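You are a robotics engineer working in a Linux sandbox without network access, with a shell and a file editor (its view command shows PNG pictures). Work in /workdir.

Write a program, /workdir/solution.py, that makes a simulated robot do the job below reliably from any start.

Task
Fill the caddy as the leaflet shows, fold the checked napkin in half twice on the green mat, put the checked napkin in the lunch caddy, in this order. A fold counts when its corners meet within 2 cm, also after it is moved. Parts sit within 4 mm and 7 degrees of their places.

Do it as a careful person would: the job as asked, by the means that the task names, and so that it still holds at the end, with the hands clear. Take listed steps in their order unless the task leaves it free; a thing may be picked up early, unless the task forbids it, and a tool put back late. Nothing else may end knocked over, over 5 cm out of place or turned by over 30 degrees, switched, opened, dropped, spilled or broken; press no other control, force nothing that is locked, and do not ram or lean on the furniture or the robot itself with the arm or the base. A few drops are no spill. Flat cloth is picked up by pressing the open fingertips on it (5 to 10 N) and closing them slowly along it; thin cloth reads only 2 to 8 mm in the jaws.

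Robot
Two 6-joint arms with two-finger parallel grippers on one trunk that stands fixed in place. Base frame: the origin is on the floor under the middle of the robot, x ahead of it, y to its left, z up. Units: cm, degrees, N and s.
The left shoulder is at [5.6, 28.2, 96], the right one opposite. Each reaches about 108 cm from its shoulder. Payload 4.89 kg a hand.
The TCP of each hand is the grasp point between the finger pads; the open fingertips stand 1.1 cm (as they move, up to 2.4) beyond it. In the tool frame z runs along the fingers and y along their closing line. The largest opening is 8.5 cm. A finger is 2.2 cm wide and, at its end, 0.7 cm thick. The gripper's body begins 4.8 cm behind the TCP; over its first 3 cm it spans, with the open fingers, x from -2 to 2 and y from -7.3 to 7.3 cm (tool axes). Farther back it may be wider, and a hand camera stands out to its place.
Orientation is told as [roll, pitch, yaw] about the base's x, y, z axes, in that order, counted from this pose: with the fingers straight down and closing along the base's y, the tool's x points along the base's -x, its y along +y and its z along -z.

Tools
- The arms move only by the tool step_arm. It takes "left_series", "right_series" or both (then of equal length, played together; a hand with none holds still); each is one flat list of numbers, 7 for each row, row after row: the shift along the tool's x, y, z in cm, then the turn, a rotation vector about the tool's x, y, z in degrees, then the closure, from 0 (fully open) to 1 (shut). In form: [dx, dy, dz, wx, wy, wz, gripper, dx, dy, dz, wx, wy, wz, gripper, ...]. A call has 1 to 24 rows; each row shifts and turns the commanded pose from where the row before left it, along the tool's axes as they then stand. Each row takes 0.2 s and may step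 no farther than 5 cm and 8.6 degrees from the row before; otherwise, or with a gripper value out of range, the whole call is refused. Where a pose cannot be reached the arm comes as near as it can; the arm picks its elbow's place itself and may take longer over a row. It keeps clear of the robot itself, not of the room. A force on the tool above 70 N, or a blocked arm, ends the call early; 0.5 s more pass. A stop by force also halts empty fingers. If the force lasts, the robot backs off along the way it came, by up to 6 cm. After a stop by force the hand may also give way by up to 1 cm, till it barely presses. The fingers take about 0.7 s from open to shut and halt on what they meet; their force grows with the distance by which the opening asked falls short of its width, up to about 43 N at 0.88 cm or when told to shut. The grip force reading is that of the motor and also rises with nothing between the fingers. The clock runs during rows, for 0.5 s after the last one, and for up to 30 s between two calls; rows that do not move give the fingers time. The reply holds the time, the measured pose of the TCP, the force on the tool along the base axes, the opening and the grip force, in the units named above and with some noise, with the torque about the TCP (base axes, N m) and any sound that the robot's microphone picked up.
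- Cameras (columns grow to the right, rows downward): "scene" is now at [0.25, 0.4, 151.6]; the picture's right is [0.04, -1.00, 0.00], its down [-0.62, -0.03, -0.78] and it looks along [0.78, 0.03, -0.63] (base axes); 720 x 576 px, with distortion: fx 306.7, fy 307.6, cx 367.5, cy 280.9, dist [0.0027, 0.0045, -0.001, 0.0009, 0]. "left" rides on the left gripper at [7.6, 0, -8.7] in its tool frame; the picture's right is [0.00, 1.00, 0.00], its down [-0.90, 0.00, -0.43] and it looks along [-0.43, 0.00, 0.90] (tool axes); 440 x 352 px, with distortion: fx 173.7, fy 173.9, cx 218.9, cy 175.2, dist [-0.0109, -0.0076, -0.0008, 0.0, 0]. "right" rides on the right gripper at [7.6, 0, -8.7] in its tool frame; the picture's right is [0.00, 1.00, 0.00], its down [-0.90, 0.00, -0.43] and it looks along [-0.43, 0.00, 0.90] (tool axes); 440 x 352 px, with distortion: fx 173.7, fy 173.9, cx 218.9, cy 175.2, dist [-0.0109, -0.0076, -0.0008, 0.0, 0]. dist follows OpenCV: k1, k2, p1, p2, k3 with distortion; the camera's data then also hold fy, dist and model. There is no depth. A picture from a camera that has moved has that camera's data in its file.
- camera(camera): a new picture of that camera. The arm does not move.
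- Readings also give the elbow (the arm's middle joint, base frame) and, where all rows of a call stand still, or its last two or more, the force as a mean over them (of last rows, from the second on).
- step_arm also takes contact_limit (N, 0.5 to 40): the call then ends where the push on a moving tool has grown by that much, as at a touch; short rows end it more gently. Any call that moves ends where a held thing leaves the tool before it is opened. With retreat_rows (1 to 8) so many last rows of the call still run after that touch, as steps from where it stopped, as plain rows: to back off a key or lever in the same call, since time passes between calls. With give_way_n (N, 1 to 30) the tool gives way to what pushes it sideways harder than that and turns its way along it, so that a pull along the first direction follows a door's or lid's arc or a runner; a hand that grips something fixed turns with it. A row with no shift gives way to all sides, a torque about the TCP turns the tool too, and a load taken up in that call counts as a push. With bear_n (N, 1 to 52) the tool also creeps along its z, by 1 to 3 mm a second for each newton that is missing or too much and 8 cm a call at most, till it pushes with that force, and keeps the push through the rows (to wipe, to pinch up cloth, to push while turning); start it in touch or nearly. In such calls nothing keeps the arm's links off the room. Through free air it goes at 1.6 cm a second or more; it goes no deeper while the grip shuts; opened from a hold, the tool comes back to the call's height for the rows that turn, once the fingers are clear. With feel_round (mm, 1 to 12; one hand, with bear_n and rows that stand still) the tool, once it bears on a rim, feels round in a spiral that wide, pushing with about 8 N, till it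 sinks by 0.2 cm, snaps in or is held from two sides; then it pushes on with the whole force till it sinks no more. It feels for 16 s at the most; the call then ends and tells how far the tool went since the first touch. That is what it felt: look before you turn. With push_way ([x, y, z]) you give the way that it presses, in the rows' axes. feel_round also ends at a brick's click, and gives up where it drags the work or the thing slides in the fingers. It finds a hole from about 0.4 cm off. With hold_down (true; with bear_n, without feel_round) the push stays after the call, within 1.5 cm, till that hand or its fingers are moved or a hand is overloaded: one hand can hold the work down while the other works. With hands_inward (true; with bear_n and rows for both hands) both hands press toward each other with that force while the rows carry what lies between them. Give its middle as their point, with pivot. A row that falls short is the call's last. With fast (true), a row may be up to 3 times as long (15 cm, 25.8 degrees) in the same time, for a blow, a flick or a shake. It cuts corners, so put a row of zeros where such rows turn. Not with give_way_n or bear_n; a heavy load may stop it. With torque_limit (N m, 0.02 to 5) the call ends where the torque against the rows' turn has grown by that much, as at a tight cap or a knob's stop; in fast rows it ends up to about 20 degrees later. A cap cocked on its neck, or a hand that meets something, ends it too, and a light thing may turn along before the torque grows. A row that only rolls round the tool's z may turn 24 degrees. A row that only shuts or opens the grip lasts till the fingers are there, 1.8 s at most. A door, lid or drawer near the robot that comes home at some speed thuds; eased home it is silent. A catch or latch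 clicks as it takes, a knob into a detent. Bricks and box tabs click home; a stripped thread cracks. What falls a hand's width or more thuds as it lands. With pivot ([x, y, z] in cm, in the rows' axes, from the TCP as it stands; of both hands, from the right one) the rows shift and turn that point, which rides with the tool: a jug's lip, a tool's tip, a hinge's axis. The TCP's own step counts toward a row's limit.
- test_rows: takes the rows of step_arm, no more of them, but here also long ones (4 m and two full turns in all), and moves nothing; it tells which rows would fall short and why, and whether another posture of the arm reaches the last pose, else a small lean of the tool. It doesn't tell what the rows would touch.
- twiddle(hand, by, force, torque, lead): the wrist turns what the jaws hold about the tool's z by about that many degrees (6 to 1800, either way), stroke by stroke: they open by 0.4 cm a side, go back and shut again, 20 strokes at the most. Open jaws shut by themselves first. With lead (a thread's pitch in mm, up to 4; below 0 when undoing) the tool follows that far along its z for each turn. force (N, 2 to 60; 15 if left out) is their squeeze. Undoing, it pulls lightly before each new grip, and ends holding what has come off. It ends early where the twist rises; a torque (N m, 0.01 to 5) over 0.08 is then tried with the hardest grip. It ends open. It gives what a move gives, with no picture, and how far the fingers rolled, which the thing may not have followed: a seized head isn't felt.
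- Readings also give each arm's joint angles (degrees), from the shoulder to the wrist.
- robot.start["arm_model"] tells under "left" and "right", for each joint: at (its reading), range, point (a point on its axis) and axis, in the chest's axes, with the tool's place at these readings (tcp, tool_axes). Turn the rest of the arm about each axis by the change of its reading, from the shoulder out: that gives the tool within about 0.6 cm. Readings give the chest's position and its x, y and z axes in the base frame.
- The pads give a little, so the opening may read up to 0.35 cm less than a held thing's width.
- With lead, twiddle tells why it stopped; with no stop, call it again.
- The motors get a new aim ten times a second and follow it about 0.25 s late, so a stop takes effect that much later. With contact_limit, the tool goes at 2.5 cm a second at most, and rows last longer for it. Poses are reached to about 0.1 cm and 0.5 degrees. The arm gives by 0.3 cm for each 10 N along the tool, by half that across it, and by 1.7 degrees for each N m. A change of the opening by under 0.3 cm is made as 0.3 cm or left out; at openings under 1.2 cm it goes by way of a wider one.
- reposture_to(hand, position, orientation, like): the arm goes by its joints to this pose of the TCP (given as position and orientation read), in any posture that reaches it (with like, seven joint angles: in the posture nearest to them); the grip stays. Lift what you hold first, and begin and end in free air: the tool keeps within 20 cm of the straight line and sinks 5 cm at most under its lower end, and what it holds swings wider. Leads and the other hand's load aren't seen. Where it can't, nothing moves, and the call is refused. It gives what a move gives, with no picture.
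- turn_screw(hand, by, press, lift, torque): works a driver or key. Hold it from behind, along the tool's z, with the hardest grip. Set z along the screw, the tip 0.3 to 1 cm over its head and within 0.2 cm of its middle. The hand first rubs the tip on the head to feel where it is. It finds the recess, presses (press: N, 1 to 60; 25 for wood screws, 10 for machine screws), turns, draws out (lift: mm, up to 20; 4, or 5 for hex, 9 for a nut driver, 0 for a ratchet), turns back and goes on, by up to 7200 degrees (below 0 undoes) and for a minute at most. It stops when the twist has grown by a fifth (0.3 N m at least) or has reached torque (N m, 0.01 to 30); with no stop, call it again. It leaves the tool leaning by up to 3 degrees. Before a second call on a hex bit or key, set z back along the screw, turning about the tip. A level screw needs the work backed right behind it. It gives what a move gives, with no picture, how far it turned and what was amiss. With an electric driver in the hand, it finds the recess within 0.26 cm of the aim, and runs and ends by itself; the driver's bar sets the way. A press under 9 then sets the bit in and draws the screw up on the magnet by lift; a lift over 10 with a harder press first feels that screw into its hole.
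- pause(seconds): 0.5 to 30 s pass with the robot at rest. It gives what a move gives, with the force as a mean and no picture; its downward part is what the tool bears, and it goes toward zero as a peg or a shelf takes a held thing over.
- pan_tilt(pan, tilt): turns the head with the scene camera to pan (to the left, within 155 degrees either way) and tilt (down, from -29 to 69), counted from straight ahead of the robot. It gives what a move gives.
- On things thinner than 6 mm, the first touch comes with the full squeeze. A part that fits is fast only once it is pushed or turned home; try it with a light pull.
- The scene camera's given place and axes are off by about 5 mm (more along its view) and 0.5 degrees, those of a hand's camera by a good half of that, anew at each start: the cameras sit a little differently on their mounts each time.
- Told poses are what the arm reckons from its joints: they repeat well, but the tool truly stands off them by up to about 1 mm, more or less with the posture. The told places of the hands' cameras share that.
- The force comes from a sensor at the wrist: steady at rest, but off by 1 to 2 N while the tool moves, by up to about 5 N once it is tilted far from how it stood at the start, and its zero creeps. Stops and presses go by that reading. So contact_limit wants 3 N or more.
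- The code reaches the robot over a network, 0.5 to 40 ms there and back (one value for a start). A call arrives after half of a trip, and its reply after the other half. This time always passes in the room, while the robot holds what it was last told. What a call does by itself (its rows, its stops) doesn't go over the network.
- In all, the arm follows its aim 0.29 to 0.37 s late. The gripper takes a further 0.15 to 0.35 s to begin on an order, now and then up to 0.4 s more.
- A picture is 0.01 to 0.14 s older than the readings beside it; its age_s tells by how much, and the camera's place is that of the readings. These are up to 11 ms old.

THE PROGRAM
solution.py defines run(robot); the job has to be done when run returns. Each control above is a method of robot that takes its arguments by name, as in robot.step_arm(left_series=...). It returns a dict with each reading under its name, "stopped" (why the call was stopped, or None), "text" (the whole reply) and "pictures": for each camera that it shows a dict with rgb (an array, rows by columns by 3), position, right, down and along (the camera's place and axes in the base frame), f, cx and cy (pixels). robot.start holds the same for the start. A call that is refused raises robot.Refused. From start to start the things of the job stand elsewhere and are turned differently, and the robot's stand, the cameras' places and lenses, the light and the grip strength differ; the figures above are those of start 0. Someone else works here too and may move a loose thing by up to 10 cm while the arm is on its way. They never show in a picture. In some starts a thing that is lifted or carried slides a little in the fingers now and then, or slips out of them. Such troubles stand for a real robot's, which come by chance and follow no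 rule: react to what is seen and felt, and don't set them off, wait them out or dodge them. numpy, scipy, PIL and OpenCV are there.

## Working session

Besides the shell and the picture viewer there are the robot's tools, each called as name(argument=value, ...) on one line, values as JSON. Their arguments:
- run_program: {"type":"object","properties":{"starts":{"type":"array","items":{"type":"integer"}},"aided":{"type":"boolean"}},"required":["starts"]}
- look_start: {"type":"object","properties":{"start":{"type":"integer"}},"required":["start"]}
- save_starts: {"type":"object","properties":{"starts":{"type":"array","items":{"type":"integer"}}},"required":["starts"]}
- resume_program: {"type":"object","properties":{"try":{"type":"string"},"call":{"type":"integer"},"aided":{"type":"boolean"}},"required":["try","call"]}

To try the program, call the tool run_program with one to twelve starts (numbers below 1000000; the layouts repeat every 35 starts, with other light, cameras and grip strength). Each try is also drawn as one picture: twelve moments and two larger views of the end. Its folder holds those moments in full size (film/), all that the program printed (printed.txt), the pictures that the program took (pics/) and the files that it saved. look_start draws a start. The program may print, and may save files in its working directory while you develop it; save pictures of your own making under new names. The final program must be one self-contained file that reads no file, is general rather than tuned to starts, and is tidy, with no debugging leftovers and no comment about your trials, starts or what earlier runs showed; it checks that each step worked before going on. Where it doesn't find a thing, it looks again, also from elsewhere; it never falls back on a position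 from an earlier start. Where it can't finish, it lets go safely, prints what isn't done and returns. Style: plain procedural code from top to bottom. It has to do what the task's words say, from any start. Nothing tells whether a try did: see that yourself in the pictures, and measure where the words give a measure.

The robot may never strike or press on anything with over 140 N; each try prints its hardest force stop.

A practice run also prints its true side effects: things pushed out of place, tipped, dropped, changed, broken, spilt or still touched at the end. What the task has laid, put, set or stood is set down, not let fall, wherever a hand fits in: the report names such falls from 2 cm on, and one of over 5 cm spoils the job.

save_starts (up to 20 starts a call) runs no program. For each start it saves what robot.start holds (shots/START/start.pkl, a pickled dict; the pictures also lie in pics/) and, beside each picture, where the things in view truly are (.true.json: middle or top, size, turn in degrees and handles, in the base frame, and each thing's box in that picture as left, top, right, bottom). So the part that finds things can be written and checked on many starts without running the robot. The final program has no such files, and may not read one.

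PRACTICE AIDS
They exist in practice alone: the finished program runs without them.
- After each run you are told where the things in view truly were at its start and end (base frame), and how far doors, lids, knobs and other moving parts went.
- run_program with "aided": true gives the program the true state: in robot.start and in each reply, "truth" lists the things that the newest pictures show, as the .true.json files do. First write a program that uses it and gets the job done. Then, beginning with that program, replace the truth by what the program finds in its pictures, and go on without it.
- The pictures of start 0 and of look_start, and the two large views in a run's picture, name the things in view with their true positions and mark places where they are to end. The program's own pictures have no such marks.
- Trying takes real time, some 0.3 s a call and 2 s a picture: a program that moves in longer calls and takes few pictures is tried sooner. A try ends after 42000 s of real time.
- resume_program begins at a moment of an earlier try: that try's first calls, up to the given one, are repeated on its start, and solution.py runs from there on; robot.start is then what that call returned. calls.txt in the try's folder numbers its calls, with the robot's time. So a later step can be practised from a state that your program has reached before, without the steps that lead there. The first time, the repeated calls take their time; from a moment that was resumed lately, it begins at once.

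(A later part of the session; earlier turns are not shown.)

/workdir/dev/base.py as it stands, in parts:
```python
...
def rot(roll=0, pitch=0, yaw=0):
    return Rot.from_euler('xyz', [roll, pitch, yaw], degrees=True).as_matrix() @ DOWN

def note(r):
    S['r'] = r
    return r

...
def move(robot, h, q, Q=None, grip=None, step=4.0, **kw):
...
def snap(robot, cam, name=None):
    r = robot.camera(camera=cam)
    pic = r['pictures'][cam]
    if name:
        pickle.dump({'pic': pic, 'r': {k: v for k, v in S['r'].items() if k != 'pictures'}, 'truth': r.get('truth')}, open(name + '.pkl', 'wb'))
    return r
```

run_program(starts=[0], aided=true)

```text
start 0: the program ran to its end; ended at 12 s after 14 calls; force stops 0; side effects: none; picture: runs/004_start0/film.png
truly, at the start (base frame, cm): salt shaker middle [66.1, 3.3, 77.3], turned -88.0 degrees; pepper shaker middle [88.8, 4.0, 77.3], turned -79.0 degrees; dill shaker middle [79.5, 11.4, 77.3], turned -102.0 degrees; match safe middle [69.6, -37.5, 77.8], turned -98.0 degrees; oil bottle middle [78.8, -32.0, 78.8], turned -109.0 degrees; enamel cup middle [69.9, 12.7, 76.5], turned -92.0 degrees; enamel cup middle [75.6, 3.9, 76.5], turned -85.0 degrees; enamel cup middle [70.4, -30.5, 76.5], turned -74.0 degrees; enamel cup middle [80.6, -39.9, 76.5], turned -93.0 degrees; checked napkin middle [92.0, 28.9, 74.0], its own corners [[77.0, 43.8, 74.2], [77.0, 14.0, 74.0], [107.0, 13.9, 74.0], [107.0, 44.0, 74.0]], 100% lying open; green mat top [102.5, -1.5, 74.0], turned -90.0 degrees; lunch caddy top [74.2, -13.0, 74.6], turned -90.0 degrees; lunch caddy middle [80.5, -13.0, 76.0], turned -90.0 degrees; wing nut middle [94.0, 47.0, 76.9], turned -10.0 degrees
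truly, at the end (base frame, cm): salt shaker middle [66.1, 3.3, 77.3], turned -88.0 degrees; pepper shaker middle [88.8, 4.0, 77.3], turned -79.0 degrees; dill shaker middle [79.5, 11.4, 77.3], turned -102.0 degrees; oil bottle middle [78.8, -32.0, 78.8], turned -109.0 degrees; enamel cup middle [69.9, 12.7, 76.5], turned -92.0 degrees; enamel cup middle [75.6, 3.9, 76.5], turned -85.0 degrees; enamel cup middle [70.4, -30.5, 76.5], turned -74.0 degrees; checked napkin middle [92.0, 28.9, 74.0], its own corners [[77.0, 43.8, 74.2], [77.0, 14.0, 74.0], [107.0, 13.9, 74.0], [107.0, 44.0, 74.0]], 100% lying open; green mat top [102.5, -1.5, 74.0], turned -90.0 degrees; lunch caddy top [74.2, -13.0, 74.6], turned -90.0 degrees; loon t-shirt middle [116.3, -28.1, 76.6], its own corners (two of the hem, then the upper outer ends) [[118.6, -33.6, 74.6], [113.9, -31.0, 74.2], [119.6, -27.1, 74.1], [101.7, -28.2, 74.7]], the middle of its top edge [112.5, -24.1, 74.2], 20% lying open; lunch caddy middle [80.5, -13.0, 76.0], turned -90.0 degrees; lunch caddy leaflet middle [123.4, 8.5, 87.3], turned -85.0 degrees; wing nut middle [94.0, 47.0, 76.9], turned -10.0 degrees
joints allow a turn about the tool's z of", 'chest position', 'chest axes', 'head pan, tilt', 'truth', 'pictures']) []
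taken dict_keys(['stopped', 'text', 'taken', 'truth', 'pictures'])
time_s: 8.8
left_position: [65.85, 26.57, 102.72]
left_orientation: [0.0, 0.0, -0.1]
left_force: [0.5, -0.1, 0.1]
left_torque: [0.01, 0.08, 0.0]
left_grip_width: 8.51
left_gripper_force: 0.1
left_joint angles: [1.9, 16.9, 0.0, 87.5, 104.4, 90.0, 1.8]
left_elbow: [18.3, 40.9, 136.69]
right_position: [106.02, -6.01, 95.99]
right_orientation: [0.6, -55.2, -0.6]
right_force: [-0.2, -2.1, -2.0]
right_torque: [0.12, -0.25, 0.18]
right_grip_width: 8.51
right_gripper_force: 0.0
right_joint angles: [15.4, 79.6, 0.0, 13.2, 147.0, 102.5, 9.3]
right_elbow: [46.1, -30.21, 103.59]
right joints allow a turn about the tool's z of: [160.0, -180.0]
chest position: [0.01, -0.02, 96.02]
chest axes: [[1.0, 0.0, -0.0001], [0.0, 1.0, 0.0], [0.0001, 0.0, 1.0]]
head pan, tilt: [2.6, 38.7]
time_s: 10.1
left_position: [65.84, 26.58, 102.72]
left_orientation: [0.0, 0.0, -0.1]
left_force: [0.1, 0.1, -0.2]
left_torque: [-0.01, 0.02, -0.01]
left_grip_width: 8.51
left_gripper_force: 0.1
left_joint angles: [1.9, 16.9, 0.0, 87.5, 104.4, 90.0, 1.8]
left_elbow: [18.3, 40.9, 136.69]
right_position: [105.94, -6.02, 87.07]
right_orientation: [0.1, -60.0, -0.1]
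right_force: [0.0, -2.2, -1.8]
right_torque: [0.12, -0.22, 0.24]
right_grip_width: 8.51
right_gripper_force: 0.0
right_joint angles: [15.6, 85.6, 0.0, 17.1, 161.8, 103.5, 8.0]
right_elbow: [46.59, -29.89, 99.19]
right joints allow a turn about the tool's z of: [160.0, -180.0]
chest position: [0.0, -0.02, 96.02]
chest axes: [[1.0, 0.0, 0.0], [0.0, 1.0, 0.0], [0.0, 0.0, 1.0]]
head pan, tilt: [2.6, 38.7]
time_s: 12.2
left_position: [65.81, 26.58, 102.73]
left_orientation: [0.0, 0.0, -0.1]
left_force: [-0.2, -0.1, 0.0]
left_torque: [0.01, -0.02, -0.01]
left_grip_width: 8.51
left_gripper_force: 0.0
left_joint angles: [1.9, 16.9, 0.0, 87.5, 104.4, 90.0, 1.8]
left_elbow: [18.3, 40.9, 136.69]
right_position: [106.02, -13.87, 86.99]
right_orientation: [0.0, -59.9, -0.1]
right_force: [0.1, -2.0, -2.1]
right_torque: [0.09, -0.25, 0.2]
right_grip_width: 8.51
right_gripper_force: 0.1
right_joint angles: [10.4, 77.4, 0.0, 34.7, 171.6, 99.1, 5.3]
right_elbow: [46.7, -33.81, 105.2]
right joints allow a turn about the tool's z of: [170.0, -180.0]
chest position: [0.0, -0.02, 96.02]
chest axes: [[1.0, 0.0, 0.0], [0.0, 1.0, 0.0], [0.0, 0.0, 1.0]]
head pan, tilt: [2.6, 38.7]
```

```bash
cd /workdir; ls runs/004_start0 runs/004_start0/*/; cat runs/004_start0/calls.txt; python3 - <<'E'
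from PIL import Image
import glob
f=sorted(glob.glob('/workdir/runs/004_start0/pics/*right.png'))
print(f)
W=Image.new('RGB',(880*2,704*2))
for i,p in enumerate([f[-6],f[-5],f[-3],f[-2]]):
    W.paste(Image.open(p).rotate(180).resize((880,704),Image.LANCZOS),((i%2)*880,(i//2)*704))
W.save('/workdir/dev/a.png')
E
```

```text
runs/004_start0:
a.pkl
b.pkl
c.pkl
calls.txt
d.pkl
e.pkl
f.pkl
film
film.png
g.pkl
pics
printed.txt
solution.py

runs/004_start0/film/:
00_0s.png
01_0s.png
02_5s.png
03_5s.png
04_5s.png
05_12s.png
06_12s.png
07_12s.png
08_12s.png
09_12s.png
10_12s.png
11_12s.png

runs/004_start0/pics/:
000_left.json
000_left.png
000_right.json
000_right.png
000_scene.json
000_scene.png
002_right.json
002_right.png
004_right.json
004_right.png
008_right.json
008_right.png
010_right.json
010_right.png
012_right.json
012_right.png
015_right.json
015_right.png
016_scene.json
016_scene.png
1 2.3 s step_arm
2 2.3 s camera
3 4.0 s step_arm
4 4.0 s camera
5 5.5 s step_arm
6 7.6 s step_arm
7 7.6 s camera
8 8.8 s step_arm
9 8.9 s camera
10 10.1 s step_arm
11 10.2 s camera
12 12.2 s step_arm
13 12.2 s camera
14 12.2 s camera
['/workdir/runs/004_start0/pics/000_right.png', '/workdir/runs/004_start0/pics/002_right.png', '/workdir/runs/004_start0/pics/004_right.png', '/workdir/runs/004_start0/pics/008_right.png', '/workdir/runs/004_start0/pics/010_right.png', '/workdir/runs/004_start0/pics/012_right.png', '/workdir/runs/004_start0/pics/015_right.png']
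```

View /workdir/dev/a.png

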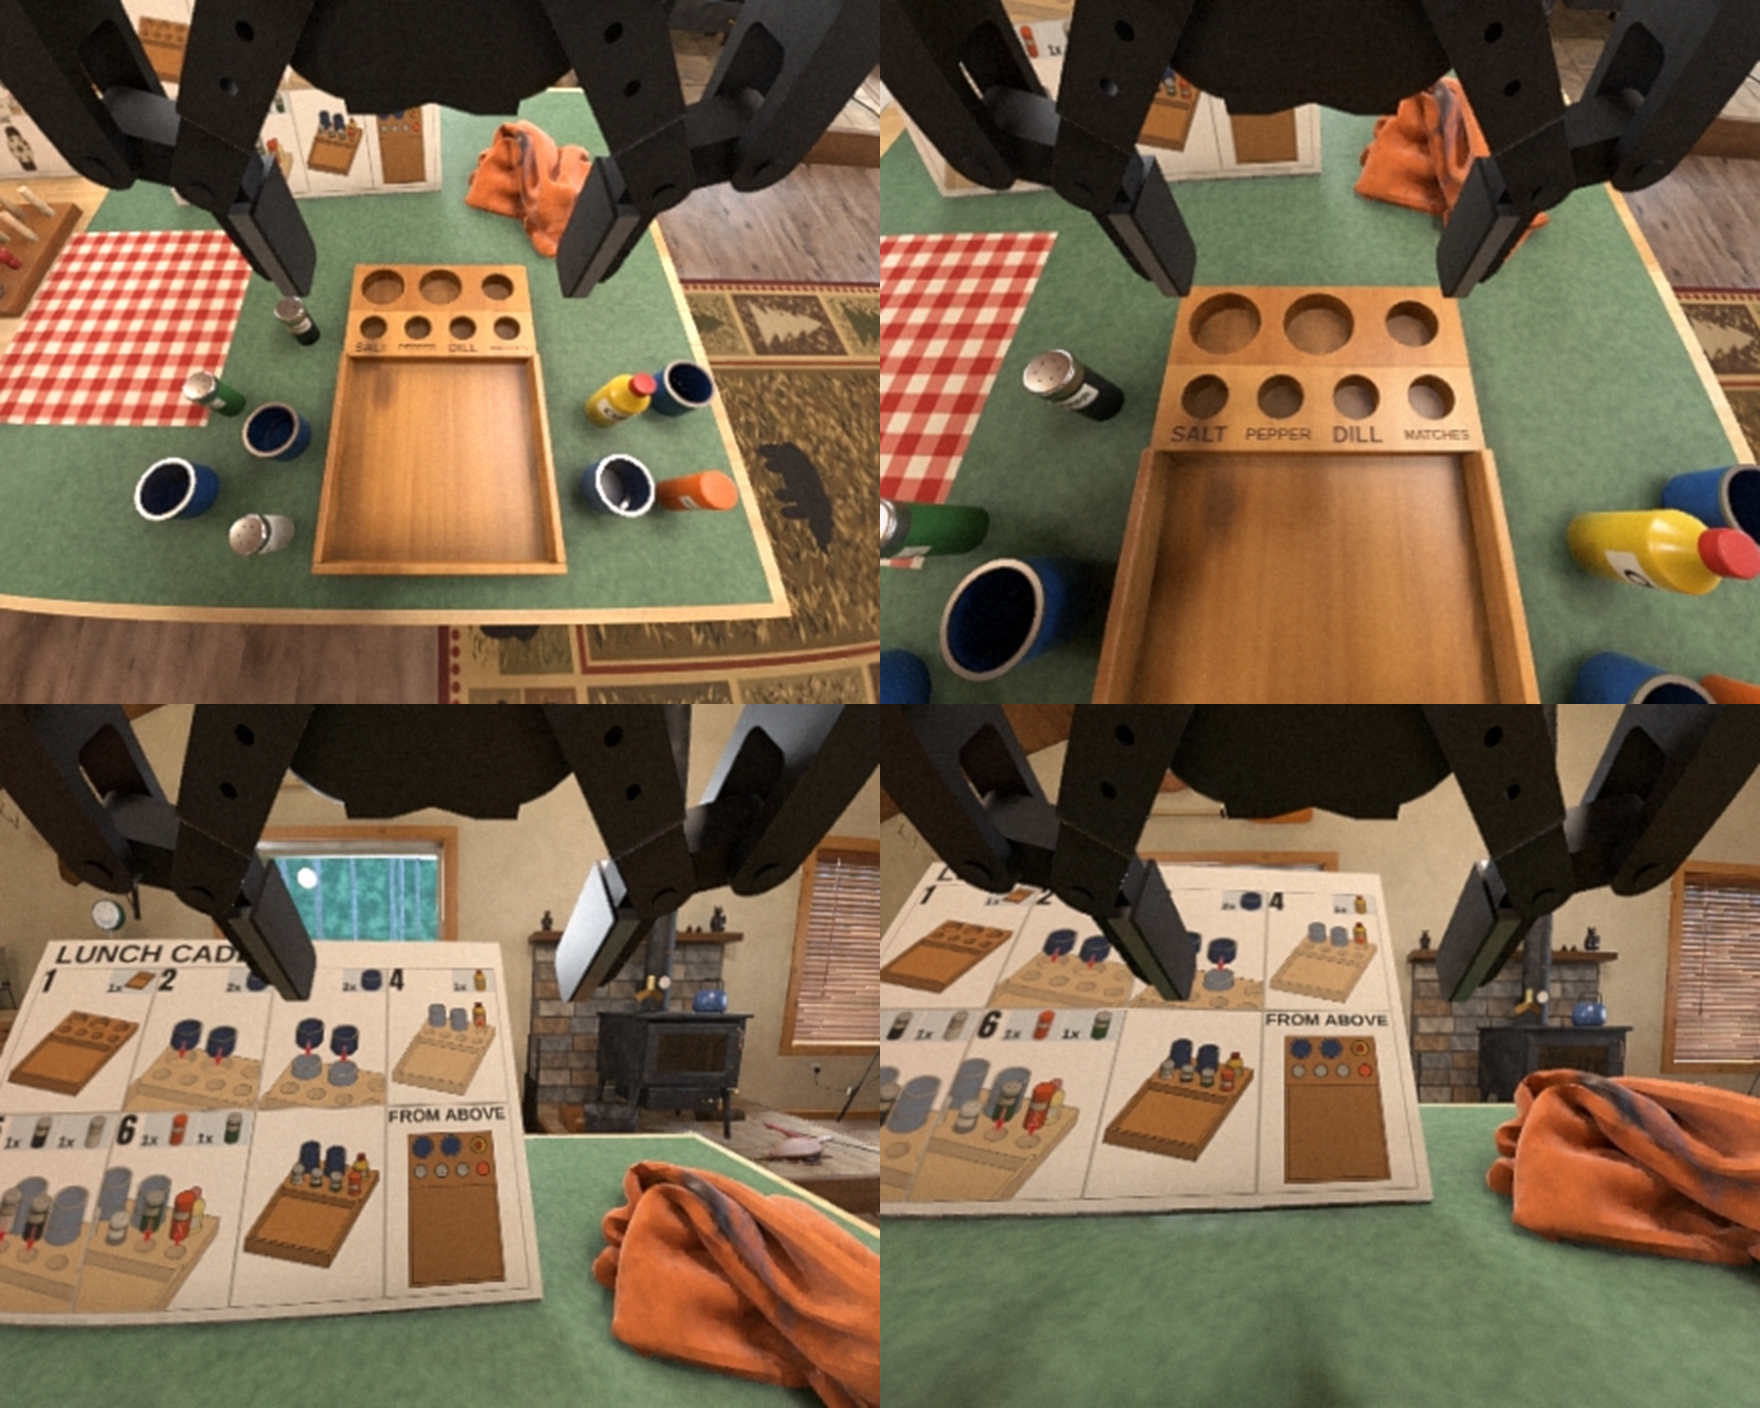

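```bash
cd /workdir; cat > dev/kin.py <<'E'
import numpy as np, pickle
from scipy.spatial.transform import Rotation as Rot
st=pickle.load(open('/workdir/shots/0/start.pkl','rb'))
def fk(h,q):
    m=st['arm_model'][h]
    R=np.eye(3);t=np.zeros(3)
    for a,p,ax,v in zip(m['at'],m['point'],m['axis'],q):
        if not any(ax): continue
        r=Rot.from_rotvec(np.array(ax)/np.linalg.norm(ax)*np.radians(v-a)).as_matrix()
        p=np.array(p)
        t=t+R@(p-r@p);R=R@r
    return R@m['tcp']+t+[0,0,96],R@np.array(m['tool_axes']).T
if __name__=='__main__':
    print(fk('right',[15.6, 85.6, 0.0, 17.1, 161.8, 103.5, 8.0]))
    for h in ('left','right'):
        m=st['arm_model'][h]
        P=np.array(m['point']);A=np.array(m['axis'])
        n=A[1]
        inpl=lambda v:v-n*(v@n)
        print(h,np.linalg.norm(inpl(P[3]-P[1])),np.linalg.norm(inpl(P[4]-P[3])),(P[5]-P[0])@n,(P[6]-P[5])@A[5],(np.array(m['tcp'])-P[5])@A[6])
    print(st['arm_model']['right']['range'])
E
python3 dev/kin.py
cat > dev/ortho.py <<'E'
import numpy as np,cv2,pickle,sys
def proj(pic,P):
    d=np.asarray(P,float)-pic['position']
    x=d@pic['right'];y=d@pic['down'];z=d@pic['along']
    x=x/z;y=y/z;k1,k2,p1,p2,k3=pic['dist'];r=x*x+y*y
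    f=1+k1*r+k2*r*r+k3*r**3
    return np.stack([pic['cx']+pic['f']*(x*f+2*p1*x*y+p2*(r+2*x*x)),pic['cy']+pic['fy']*(y*f+p1*(r+2*y*y)+2*p2*x*y)],-1)
def ortho(pic,x0,x1,y0,y1,z,k):
    X,Y=np.meshgrid(np.arange(x1,x0,-1/k),np.arange(y1,y0,-1/k),indexing='ij')
    uv=proj(pic,np.stack([X,Y,X*0+z],-1)).astype(np.float32)
    return cv2.remap(pic['rgb'],uv[...,0],uv[...,1],cv2.INTER_CUBIC)
E
python3 - <<'E'
import sys; sys.path.insert(0,'/workdir/dev')
from ortho import *
d=pickle.load(open('/workdir/runs/004_start0/b.pkl','rb'));print(d['r']['right_position'])
im=ortho(d['pic'],80,100,-26,0,78,50)
for i in range(0,im.shape[0],50): im[i,::4]=255
for i in range(0,im.shape[1],50): im[::4,i]=255
cv2.imwrite('/workdir/dev/a.png',im[...,::-1])
d=pickle.load(open('/workdir/runs/004_start0/c.pkl','rb'));print(d['r']['right_position'])
E
```

```text
(array([105.94686578,  -6.05482271,  87.12297628]), array([[-4.99457909e-01,  9.88166698e-04,  8.66337672e-01],
       [ 1.14130600e-03,  9.99999572e-01, -4.82917307e-04],
       [-8.66337824e-01,  7.47627338e-04, -4.99458642e-01]]))
left 42.49641784757643 39.19990549925045 -13.398085000000002 10.00722 -24.20821
right 42.49939589609357 39.194184099079024 13.395741 -10.003783 24.197021000000003
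[[-170.0, 170.0], [-95.0, 112.0], [0.0, 0.0], [2.0, 164.0], [-66.0, 273.0], [-170.0, 170.0], [-175.0, 175.0]]
[88.05, -13.03, 92.05]
[100.03, -6.07, 99.96]
```

View /workdir/dev/a.png

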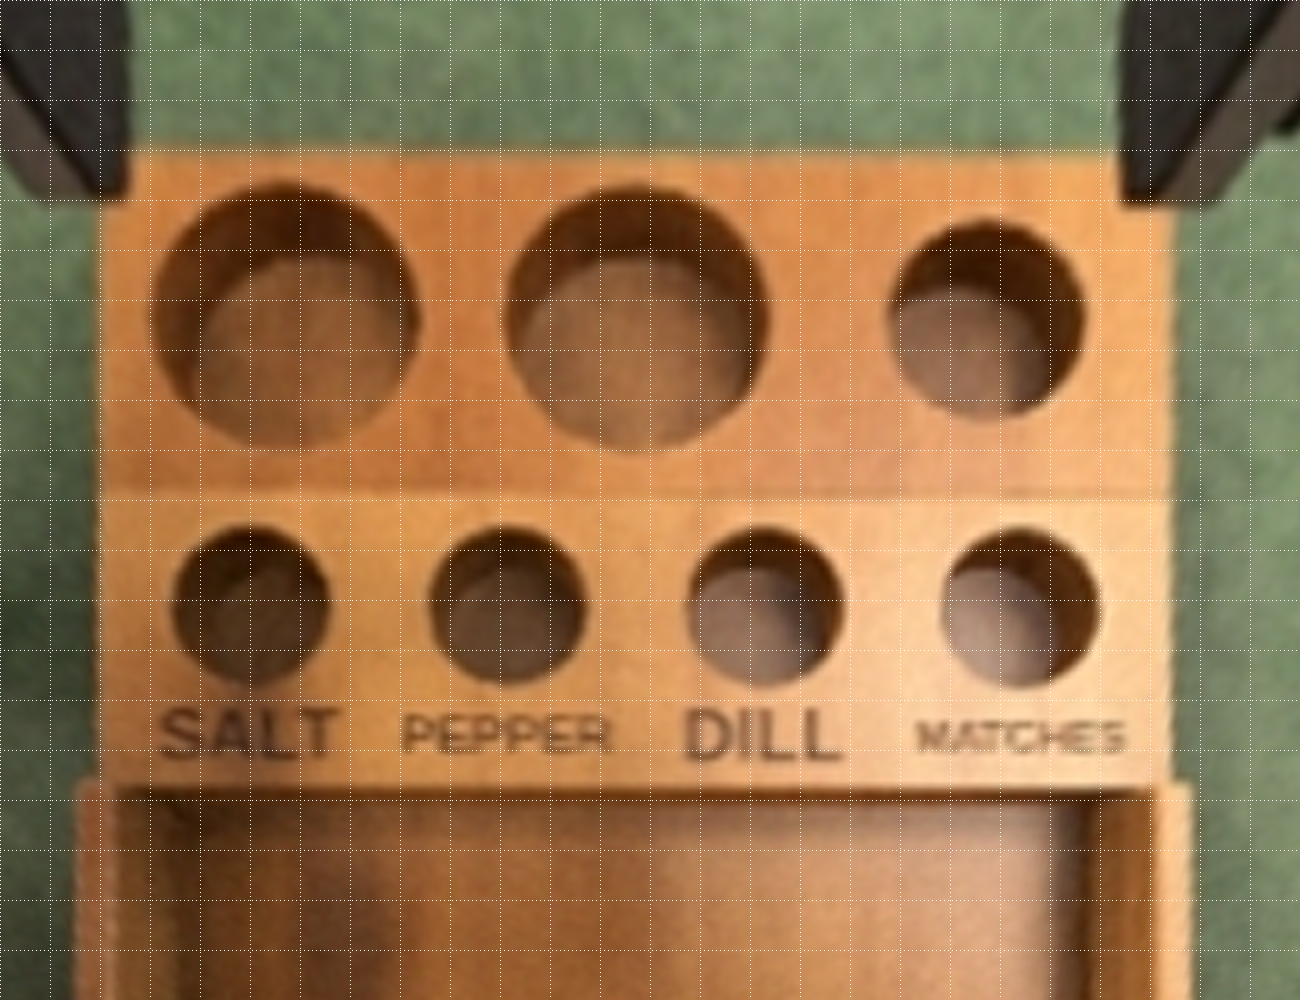

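```bash
cd /workdir; cat dev/base.py > solution.py; cat >> solution.py <<'E'

def run(robot):
    note(robot.start)
    def view(h, p, R, name, **kw):
        r = move(robot, h, p, R, **kw)
        r = note(robot.pause(seconds=0.5))
        print(name, p, r[h + '_position'], r[h + '_orientation'], r[h + '_joint angles'])
        snap(robot, h, name)
    move(robot, 'left', [66, 40, 103], rot())
    view('right', [78, -13, 104], rot(), 'c0')
    view('right', [91, -13, 93], rot(0, -12, 0), 'c1')
    view('right', [94, -13, 89], rot(0, -32, 0), 'c2')
    view('right', [92, -8, 89], rot(0, -30, 60), 'c3')
    view('right', [90, -19, 89], rot(0, -25, -60), 'c4')
    view('right', [88, -16, 91], rot(0, -10, -110), 'c5')
    view('right', [88, -13, 91], rot(0, -10, 0), 'c6')
    view('right', [84, -12, 91], rot(0, -10, 110), 'c7')
    view('right', [80, -12, 95], rot(0, -30, 0), 'c8')
    view('right', [62, -33, 95], rot(0, -50, 0), 'p0')
    view('right', [62, -33, 81], rot(0, -65, 0), 'p1')
    move(robot, 'right', [62, -33, 95], rot(0, -50, 0))
    view('right', [62, 8, 95], rot(0, -50, 20), 'p2')
    view('right', [62, 8, 81], rot(0, -65, 20), 'p3')
    move(robot, 'right', [62, 8, 100], rot(0, -50, 20))
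    move(robot, 'right', [70, -10, 100], rot(0, 0, 0))
    move(robot, 'left', [95, 22, 102], rot(0, -45, 0))
    view('left', [107, 20, 92], rot(0, -55, -10), 'l0')
    view('left', [106, 12, 92], rot(0, -55, -10), 'l1')
    view('left', [105, 14, 100], rot(0, -60, -10), 'l2')
    move(robot, 'left', [75, 25, 105], rot(0, -45, -45))
    view('left', [70, 10, 108], rot(0, -65, -90), 'g0')
    move(robot, 'right', [70, -10, 100], rot(0, 0, 90), grip=0.37)
    view('left', [70, 10, 108], rot(0, -65, -90), 'g1')
E
```

```text
(no output)
```

run_program(starts=[0])

```text
start 0: the program ran to its end; ended at 75 s after 61 calls; force stops 0; side effects: none; picture: runs/005_start0/film.png
truly, at the start (base frame, cm): salt shaker middle [66.1, 3.3, 77.3], turned -88.0 degrees; pepper shaker middle [88.8, 4.0, 77.3], turned -79.0 degrees; dill shaker middle [79.5, 11.4, 77.3], turned -102.0 degrees; match safe middle [69.6, -37.5, 77.8], turned -98.0 degrees; oil bottle middle [78.8, -32.0, 78.8], turned -109.0 degrees; enamel cup middle [69.9, 12.7, 76.5], turned -92.0 degrees; enamel cup middle [75.6, 3.9, 76.5], turned -85.0 degrees; enamel cup middle [70.4, -30.5, 76.5], turned -74.0 degrees; enamel cup middle [80.6, -39.9, 76.5], turned -93.0 degrees; checked napkin middle [92.0, 28.9, 74.0], its own corners [[77.0, 43.8, 74.2], [77.0, 14.0, 74.0], [107.0, 13.9, 74.0], [107.0, 44.0, 74.0]], 100% lying open; green mat top [102.5, -1.5, 74.0], turned -90.0 degrees; lunch caddy top [74.2, -13.0, 74.6], turned -90.0 degrees; lunch caddy middle [80.5, -13.0, 76.0], turned -90.0 degrees; wing nut middle [94.0, 47.0, 76.9], turned -10.0 degrees
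truly, at the end (base frame, cm): salt shaker middle [66.1, 3.3, 77.3], turned -88.0 degrees; pepper shaker middle [88.8, 4.0, 77.3], turned -79.0 degrees; dill shaker middle [79.5, 11.4, 77.3], turned -102.0 degrees; match safe middle [69.6, -37.5, 77.8], turned -98.0 degrees; oil bottle middle [78.8, -32.0, 78.8], turned -109.0 degrees; enamel cup middle [69.9, 12.7, 76.5], turned -92.0 degrees; enamel cup middle [75.6, 3.9, 76.5], turned -85.0 degrees; enamel cup middle [70.4, -30.5, 76.5], turned -74.0 degrees; enamel cup middle [80.6, -39.9, 76.5], turned -93.0 degrees; checked napkin middle [92.0, 28.9, 74.0], its own corners [[77.0, 43.8, 74.2], [77.0, 14.0, 74.0], [107.0, 13.9, 74.0], [107.0, 44.0, 74.0]], 100% lying open; green mat top [102.5, -1.5, 74.0], turned -90.0 degrees; lunch caddy top [74.2, -13.0, 74.6], turned -90.0 degrees; lunch caddy middle [80.5, -13.0, 76.0], turned -90.0 degrees
c0 [78, -13, 104] [78.0, -12.98, 104.03] [0.0, 0.0, -0.1] [12.0, 39.9, 0.0, 50.7, 90.5, 90.0, 12.1]
c1 [91, -13, 93] [90.99, -12.94, 93.05] [0.1, -11.8, -0.1] [10.9, 56.3, 0.0, 40.8, 108.7, 92.1, 10.8]
c2 [94, -13, 89] [93.99, -13.06, 88.98] [-0.1, -32.3, 0.3] [11.5, 55.4, 0.0, 58.5, 145.7, 96.0, 9.5]
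c3 [92, -8, 89] [92.01, -7.93, 89.01] [0.2, -29.8, 59.8] [7.2, 57.1, 0.0, 51.2, 127.3, 66.6, -48.7]
c4 [90, -19, 89] [90.0, -19.03, 88.96] [0.2, -25.0, -59.8] [12.9, 57.6, 0.0, 46.0, 111.7, 113.7, 71.0]
c5 [88, -16, 91] [88.0, -16.02, 90.99] [-0.2, -10.2, -110.1] [11.1, 65.4, 0.0, 21.5, 81.5, 98.7, 121.6]
c6 [88, -13, 91] [88.0, -12.94, 91.02] [-0.2, -10.3, 0.0] [11.3, 52.7, 0.0, 50.1, 112.9, 92.2, 11.1]
c7 [84, -12, 91] [84.03, -12.03, 91.03] [-0.2, -10.0, 109.9] [8.9, 52.7, 0.0, 47.0, 98.0, 80.2, -101.1]
c8 [80, -12, 95] [79.98, -11.99, 94.98] [0.3, -29.8, 0.1] [14.5, 35.5, 0.0, 84.2, 148.8, 96.8, 12.6]
p0 [62, -33, 95] [62.0, -33.0, 95.06] [-0.2, -50.2, -0.1] [-6.7, 14.4, 0.0, 136.5, 200.9, 85.0, -4.3]
p1 [62, -33, 81] [61.97, -33.01, 80.97] [0.0, -64.6, 0.2] [-7.7, 53.9, 0.0, 135.0, 253.3, 82.9, -3.4]
p2 [62, 8, 95] [62.1, 7.99, 95.2] [0.7, -49.7, 19.2] [35.1, 33.0, 0.0, 103.3, 185.0, 101.4, 10.4]
p3 [62, 8, 81] [62.06, 7.91, 80.95] [-0.8, -64.9, 20.8] [36.1, 57.2, 0.0, 102.6, 223.9, 104.6, 6.6]
l0 [107, 20, 92] [107.07, 20.08, 92.08] [0.6, -55.2, -10.5] [3.6, 69.6, 0.0, 40.0, 164.6, 84.9, -3.9]
l1 [106, 12, 92] [106.04, 11.97, 92.1] [-0.2, -55.0, -9.9] [9.2, 72.1, 0.0, 34.7, 161.7, 89.2, -0.4]
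l2 [105, 14, 100] [105.01, 13.98, 99.84] [0.0, -60.1, -10.1] [7.9, 64.5, 0.0, 41.9, 166.5, 88.1, -1.1]
g0 [70, 10, 108] [70.06, 10.01, 108.11] [0.1, -65.0, -89.9] [-3.0, 24.1, 0.0, 89.1, 107.3, 25.1, -96.5]
g1 [70, 10, 108] [69.97, 10.02, 107.96] [-0.7, -65.0, -89.5] [-3.0, 24.2, 0.0, 88.8, 106.1, 25.2, -97.4]
```

```bash
cd /workdir; cat > dev/mont.py <<'E'
import sys,pickle
from PIL import Image
# mont.py out cols scale files...
out,cols,k=sys.argv[1],int(sys.argv[2]),float(sys.argv[3])
ims=[]
for f in sys.argv[4:]:
    if f.endswith('.pkl'): im=Image.fromarray(pickle.load(open(f,'rb'))['pic']['rgb'])
    else: im=Image.open(f).convert('RGB')
    if im.size==(440,352): im=im.rotate(180)
    ims.append(im.resize((int(im.width*k),int(im.height*k)),Image.LANCZOS))
w=max(i.width for i in ims);h=max(i.height for i in ims)
W=Image.new('RGB',(w*cols,h*((len(ims)+cols-1)//cols)))
for i,im in enumerate(ims): W.paste(im,((i%cols)*w,(i//cols)*h))
W.save(out)
E
R=runs/005_start0; python3 dev/mont.py dev/a.png 2 2 $R/{p1,p3,l0,l1}.pkl;  python3 dev/mont.py dev/b.png 3 1.3 $R/{g0,g1,c2,c3,p0,p2}.pkl
```

```text
(no output)
```

View /workdir/dev/a.png

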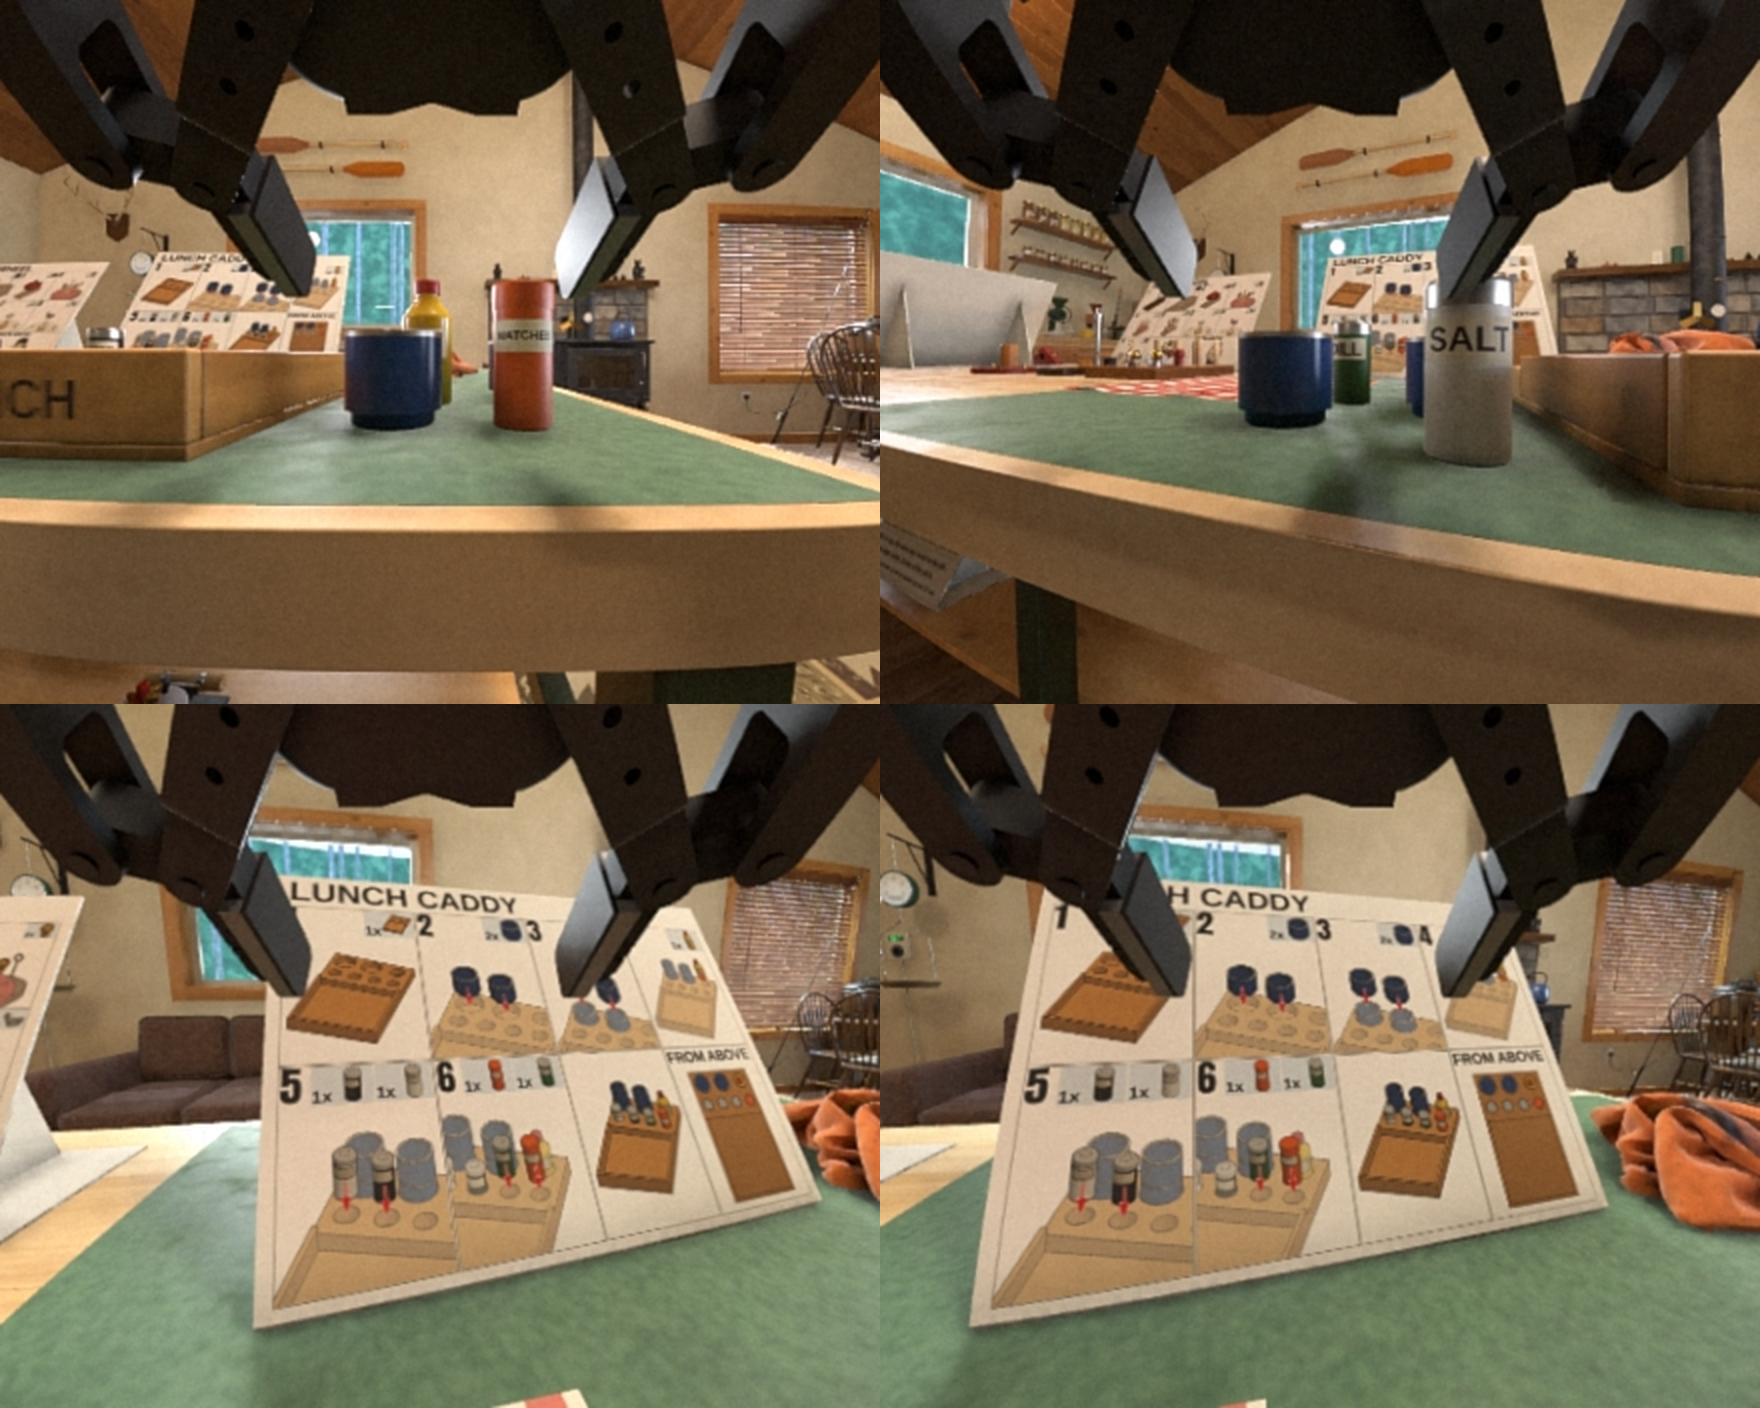

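View /workdir/dev/b.png

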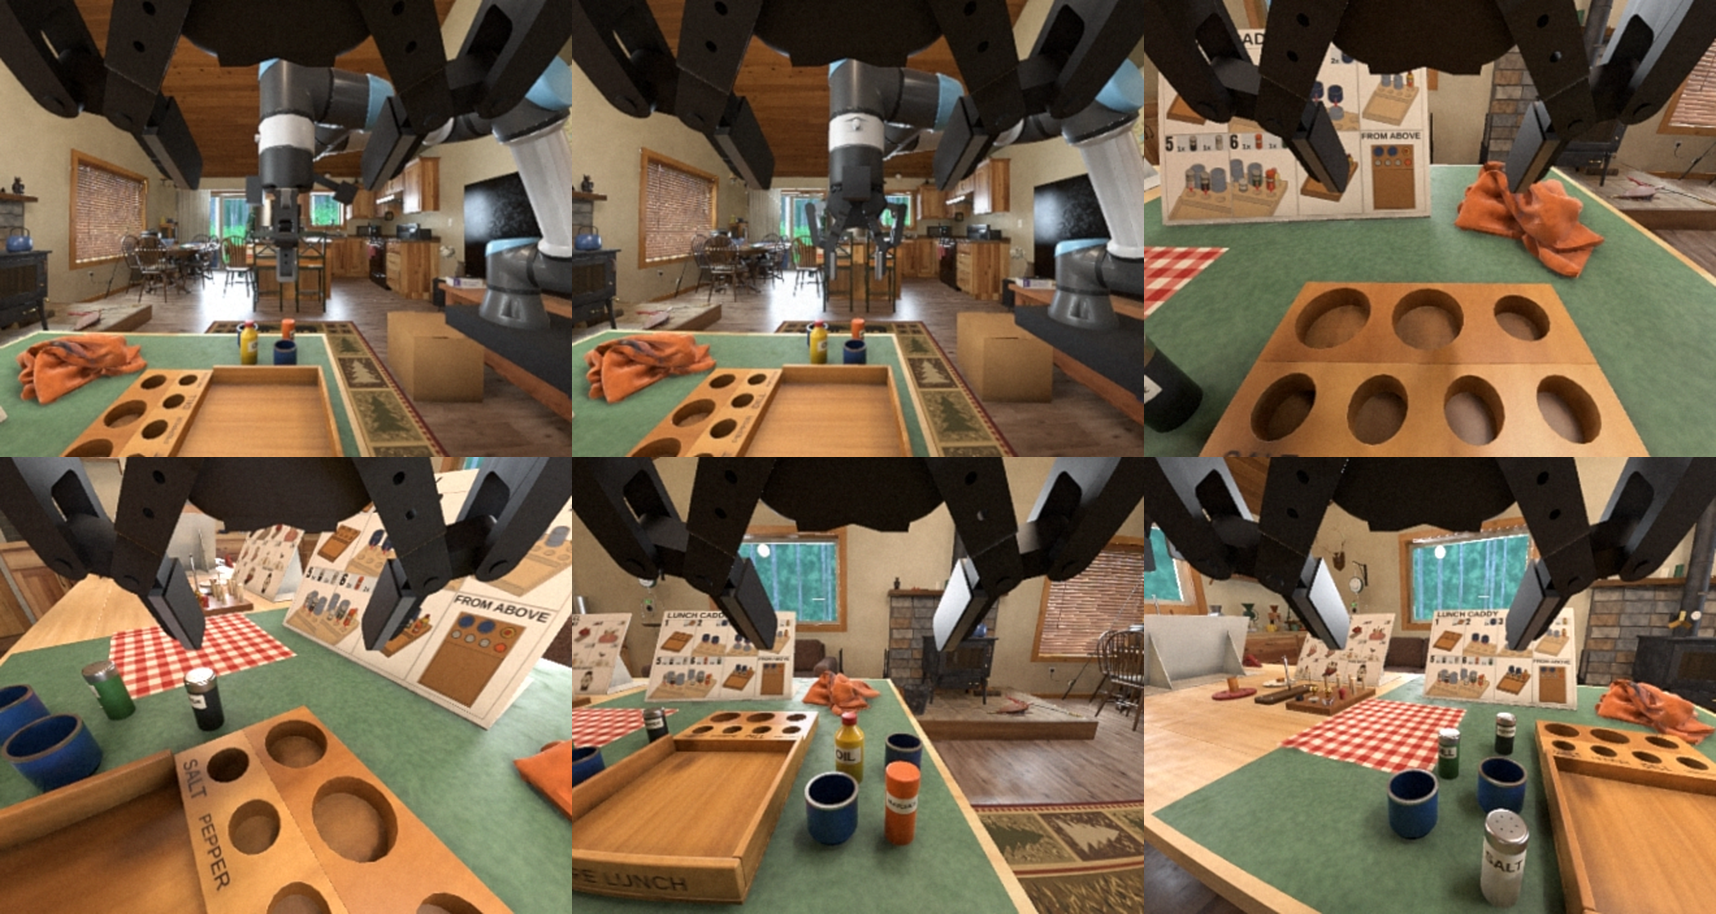

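```bash
cd /workdir; cat > dev/fitdims.py <<'E'
import sys,pickle,numpy as np,cv2
from scipy.spatial.transform import Rotation as Rot
from scipy.optimize import least_squares
from scipy.ndimage import map_coordinates, gaussian_filter1d
def proj(pic,P,m):
    R=np.array([pic['right'],pic['down'],pic['along']])
    d=((np.asarray(P,float)-pic['position'])@R.T-m[:3])@Rot.from_rotvec(np.radians(m[3:6])).as_matrix()
    x=d[...,0]/d[...,2];y=d[...,1]/d[...,2];k1,k2,p1,p2,k3=pic['dist'];r=x*x+y*y
    f=1+k1*r+k2*r*r+k3*r**3
    return np.stack([pic['cx']+pic['f']*(x*f+2*p1*x*y+p2*(r+2*x*x)),pic['cy']+pic['fy']*(y*f+p1*(r+2*y*y)+2*p2*x*y)],-1)
def edges(pic,uv,n,reach):
    o=np.arange(-reach-1.5,reach+1.51,0.25)
    q=(uv[:,None]+n[:,None]*o[None,:,None]).astype(np.float32)
    v=cv2.remap(pic['rgb'].astype(np.float32),q[...,0],q[...,1],cv2.INTER_CUBIC)
    g=np.linalg.norm(gaussian_filter1d(v,2.5,axis=1,order=1),axis=2)[:,6:-6];o=o[6:-6]
    i=np.clip(g.argmax(1),1,len(o)-2);k=np.arange(len(uv))
    a,b,c=g[k,i-1],g[k,i],g[k,i+1]
    off=o[i]+0.25*np.clip(0.5*(a-c)/np.minimum(a-2*b+c,-1e-6),-1,1)
    ok=(b>=a)&(b>=c)&(b>1.2)&(uv[:,0]>6)&(uv[:,0]<434)&(uv[:,1]>6)&(uv[:,1]<346)
    ok&=(uv[:,1]<195)|((abs(uv[:,0]-219)<52)&(uv[:,1]<280))
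    return uv+n*off[:,None],ok
if __name__=='__main__':
    run=sys.argv[1];C=np.array(eval(sys.argv[2]))
    pics=[pickle.load(open(f'{run}/c{i}.pkl','rb'))['pic'] for i in range(9)]
    H=np.array([[13.9,7.4,2.85],[13.9,0,2.85],[13.9,-7.4,2.1],[7.8,8.1,1.7],[7.8,2.7,1.7],[7.8,-2.7,1.7],[7.8,-8.1,1.7]])
    a=np.linspace(0,2*np.pi,40,endpoint=False)
    def model(x,da=0):
        H=x[7:].reshape(7,3)
        return np.concatenate([np.c_[C[0]+h[0]+h[2]*np.cos(a+da),C[1]+h[1]+h[2]*np.sin(a+da),a*0+x[6]] for h in H])
    x=np.r_[np.zeros(6),77,H.ravel()]
    for reach in (6,4,3,2,1.5,1.5):
        obs=[]
        for p in pics:
            uv=proj(p,model(x),x);t=proj(p,model(x,0.01),x)-uv;n=np.c_[t[:,1],-t[:,0]];n/=np.linalg.norm(n,axis=1)[:,None]
            e,ok=edges(p,uv,n,reach);obs.append((p,e,n,ok))
        def res(x): return np.concatenate([((proj(p,model(x),x)-e)*n).sum(1)[ok] for p,e,n,ok in obs])
        s=least_squares(res,x,loss='soft_l1',f_scale=0.3);x=s.x
        print(reach,len(s.fun),np.median(abs(s.fun)))
    np.set_printoptions(precision=3,suppress=True)
    print(x[:7]);print(x[7:].reshape(7,3))
    for p,e,n,ok in obs:
        f=lambda d:((proj(p,model(x)+d,x)-e)*n).sum(1)[ok]
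        s=least_squares(f,np.zeros(3),loss='soft_l1',f_scale=0.3);print(ok.sum(),s.x,np.median(abs(s.fun)))
    np.save(f'{run}/mount.npy',x[:6])
E
python3 dev/fitdims.py runs/005_start0 "[80.5,-13]"
```

```text
6 2308 0.13483788583703943
4 2310 0.11119189119389386
3 2314 0.11272934403854432
2 2314 0.11220453932928315
1.5 2313 0.11203996295323794
1.5 2313 0.11204269504586872
[-0.172 -0.057  0.067 -0.438 -0.082 -0.134 76.825]
[[14.026  7.469  2.812]
 [14.009  0.082  2.811]
 [13.999 -7.294  2.109]
 [ 7.927  8.162  1.675]
 [ 7.928  2.771  1.678]
 [ 7.92  -2.613  1.68 ]
 [ 7.919 -7.993  1.674]]
280 [ 0.016 -0.002  0.012] 0.10610357116440472
280 [ 0.006  0.002 -0.014] 0.08931462159020032
279 [ 0.002 -0.008  0.018] 0.13228763962813644
184 [-0.008 -0.003  0.001] 0.12141845901046192
203 [0.003 0.012 0.002] 0.11424075717383286
261 [-0.001  0.004 -0.018] 0.08996081618789693
280 [-0.007 -0.004  0.003] 0.09178944033619668
266 [-0.012  0.     0.012] 0.09008764681699327
280 [ 0.01  -0.015 -0.026] 0.10707212287090027
```

```bash
cd /workdir; cat > dev/prof.py <<'E'
import sys; sys.path.insert(0,'dev')
from fitdims import *
run='runs/005_start0';m=np.load(run+'/mount.npy')
out=[]
for v,c in [('p1',(70.4,-30.5)),('p1',(69.6,-37.5)),('p1',(78.8,-32)),('p0',(78.8,-32)),('p3',(66.1,3.3)),('p3',(79.5,11.4))]:
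    pic=pickle.load(open(f'{run}/{v}.pkl','rb'))['pic']
    d=np.array(c)-pic['position'][:2];d/=np.linalg.norm(d);s=np.array([d[1],-d[0]])
    k=50
    Z,U=np.meshgrid(np.arange(85,73,-1/k),np.arange(-3,3,1/k),indexing='ij')
    P=np.stack([c[0]+U*s[0],c[1]+0.085+U*s[1],Z],-1)
    uv=proj(pic,P,m).astype(np.float32)
    im=cv2.remap(pic['rgb'],uv[...,0],uv[...,1],cv2.INTER_CUBIC)
    im=(255*(im/255.)**0.7).astype(np.uint8)
    im[::k,::3]=255;im[::3,::k]=255
    out.append(im);print(pic['position'])
cv2.imwrite('dev/a.png',np.hstack(out)[...,::-1])
E
python3 dev/prof.py
```

```text
[ 50.88 -32.94  77.66]
[ 50.88 -32.94  77.66]
[ 50.88 -32.94  77.66]
[ 50.48 -32.88  94.63]
[51.68  4.18 77.58]
[51.68  4.18 77.58]
```

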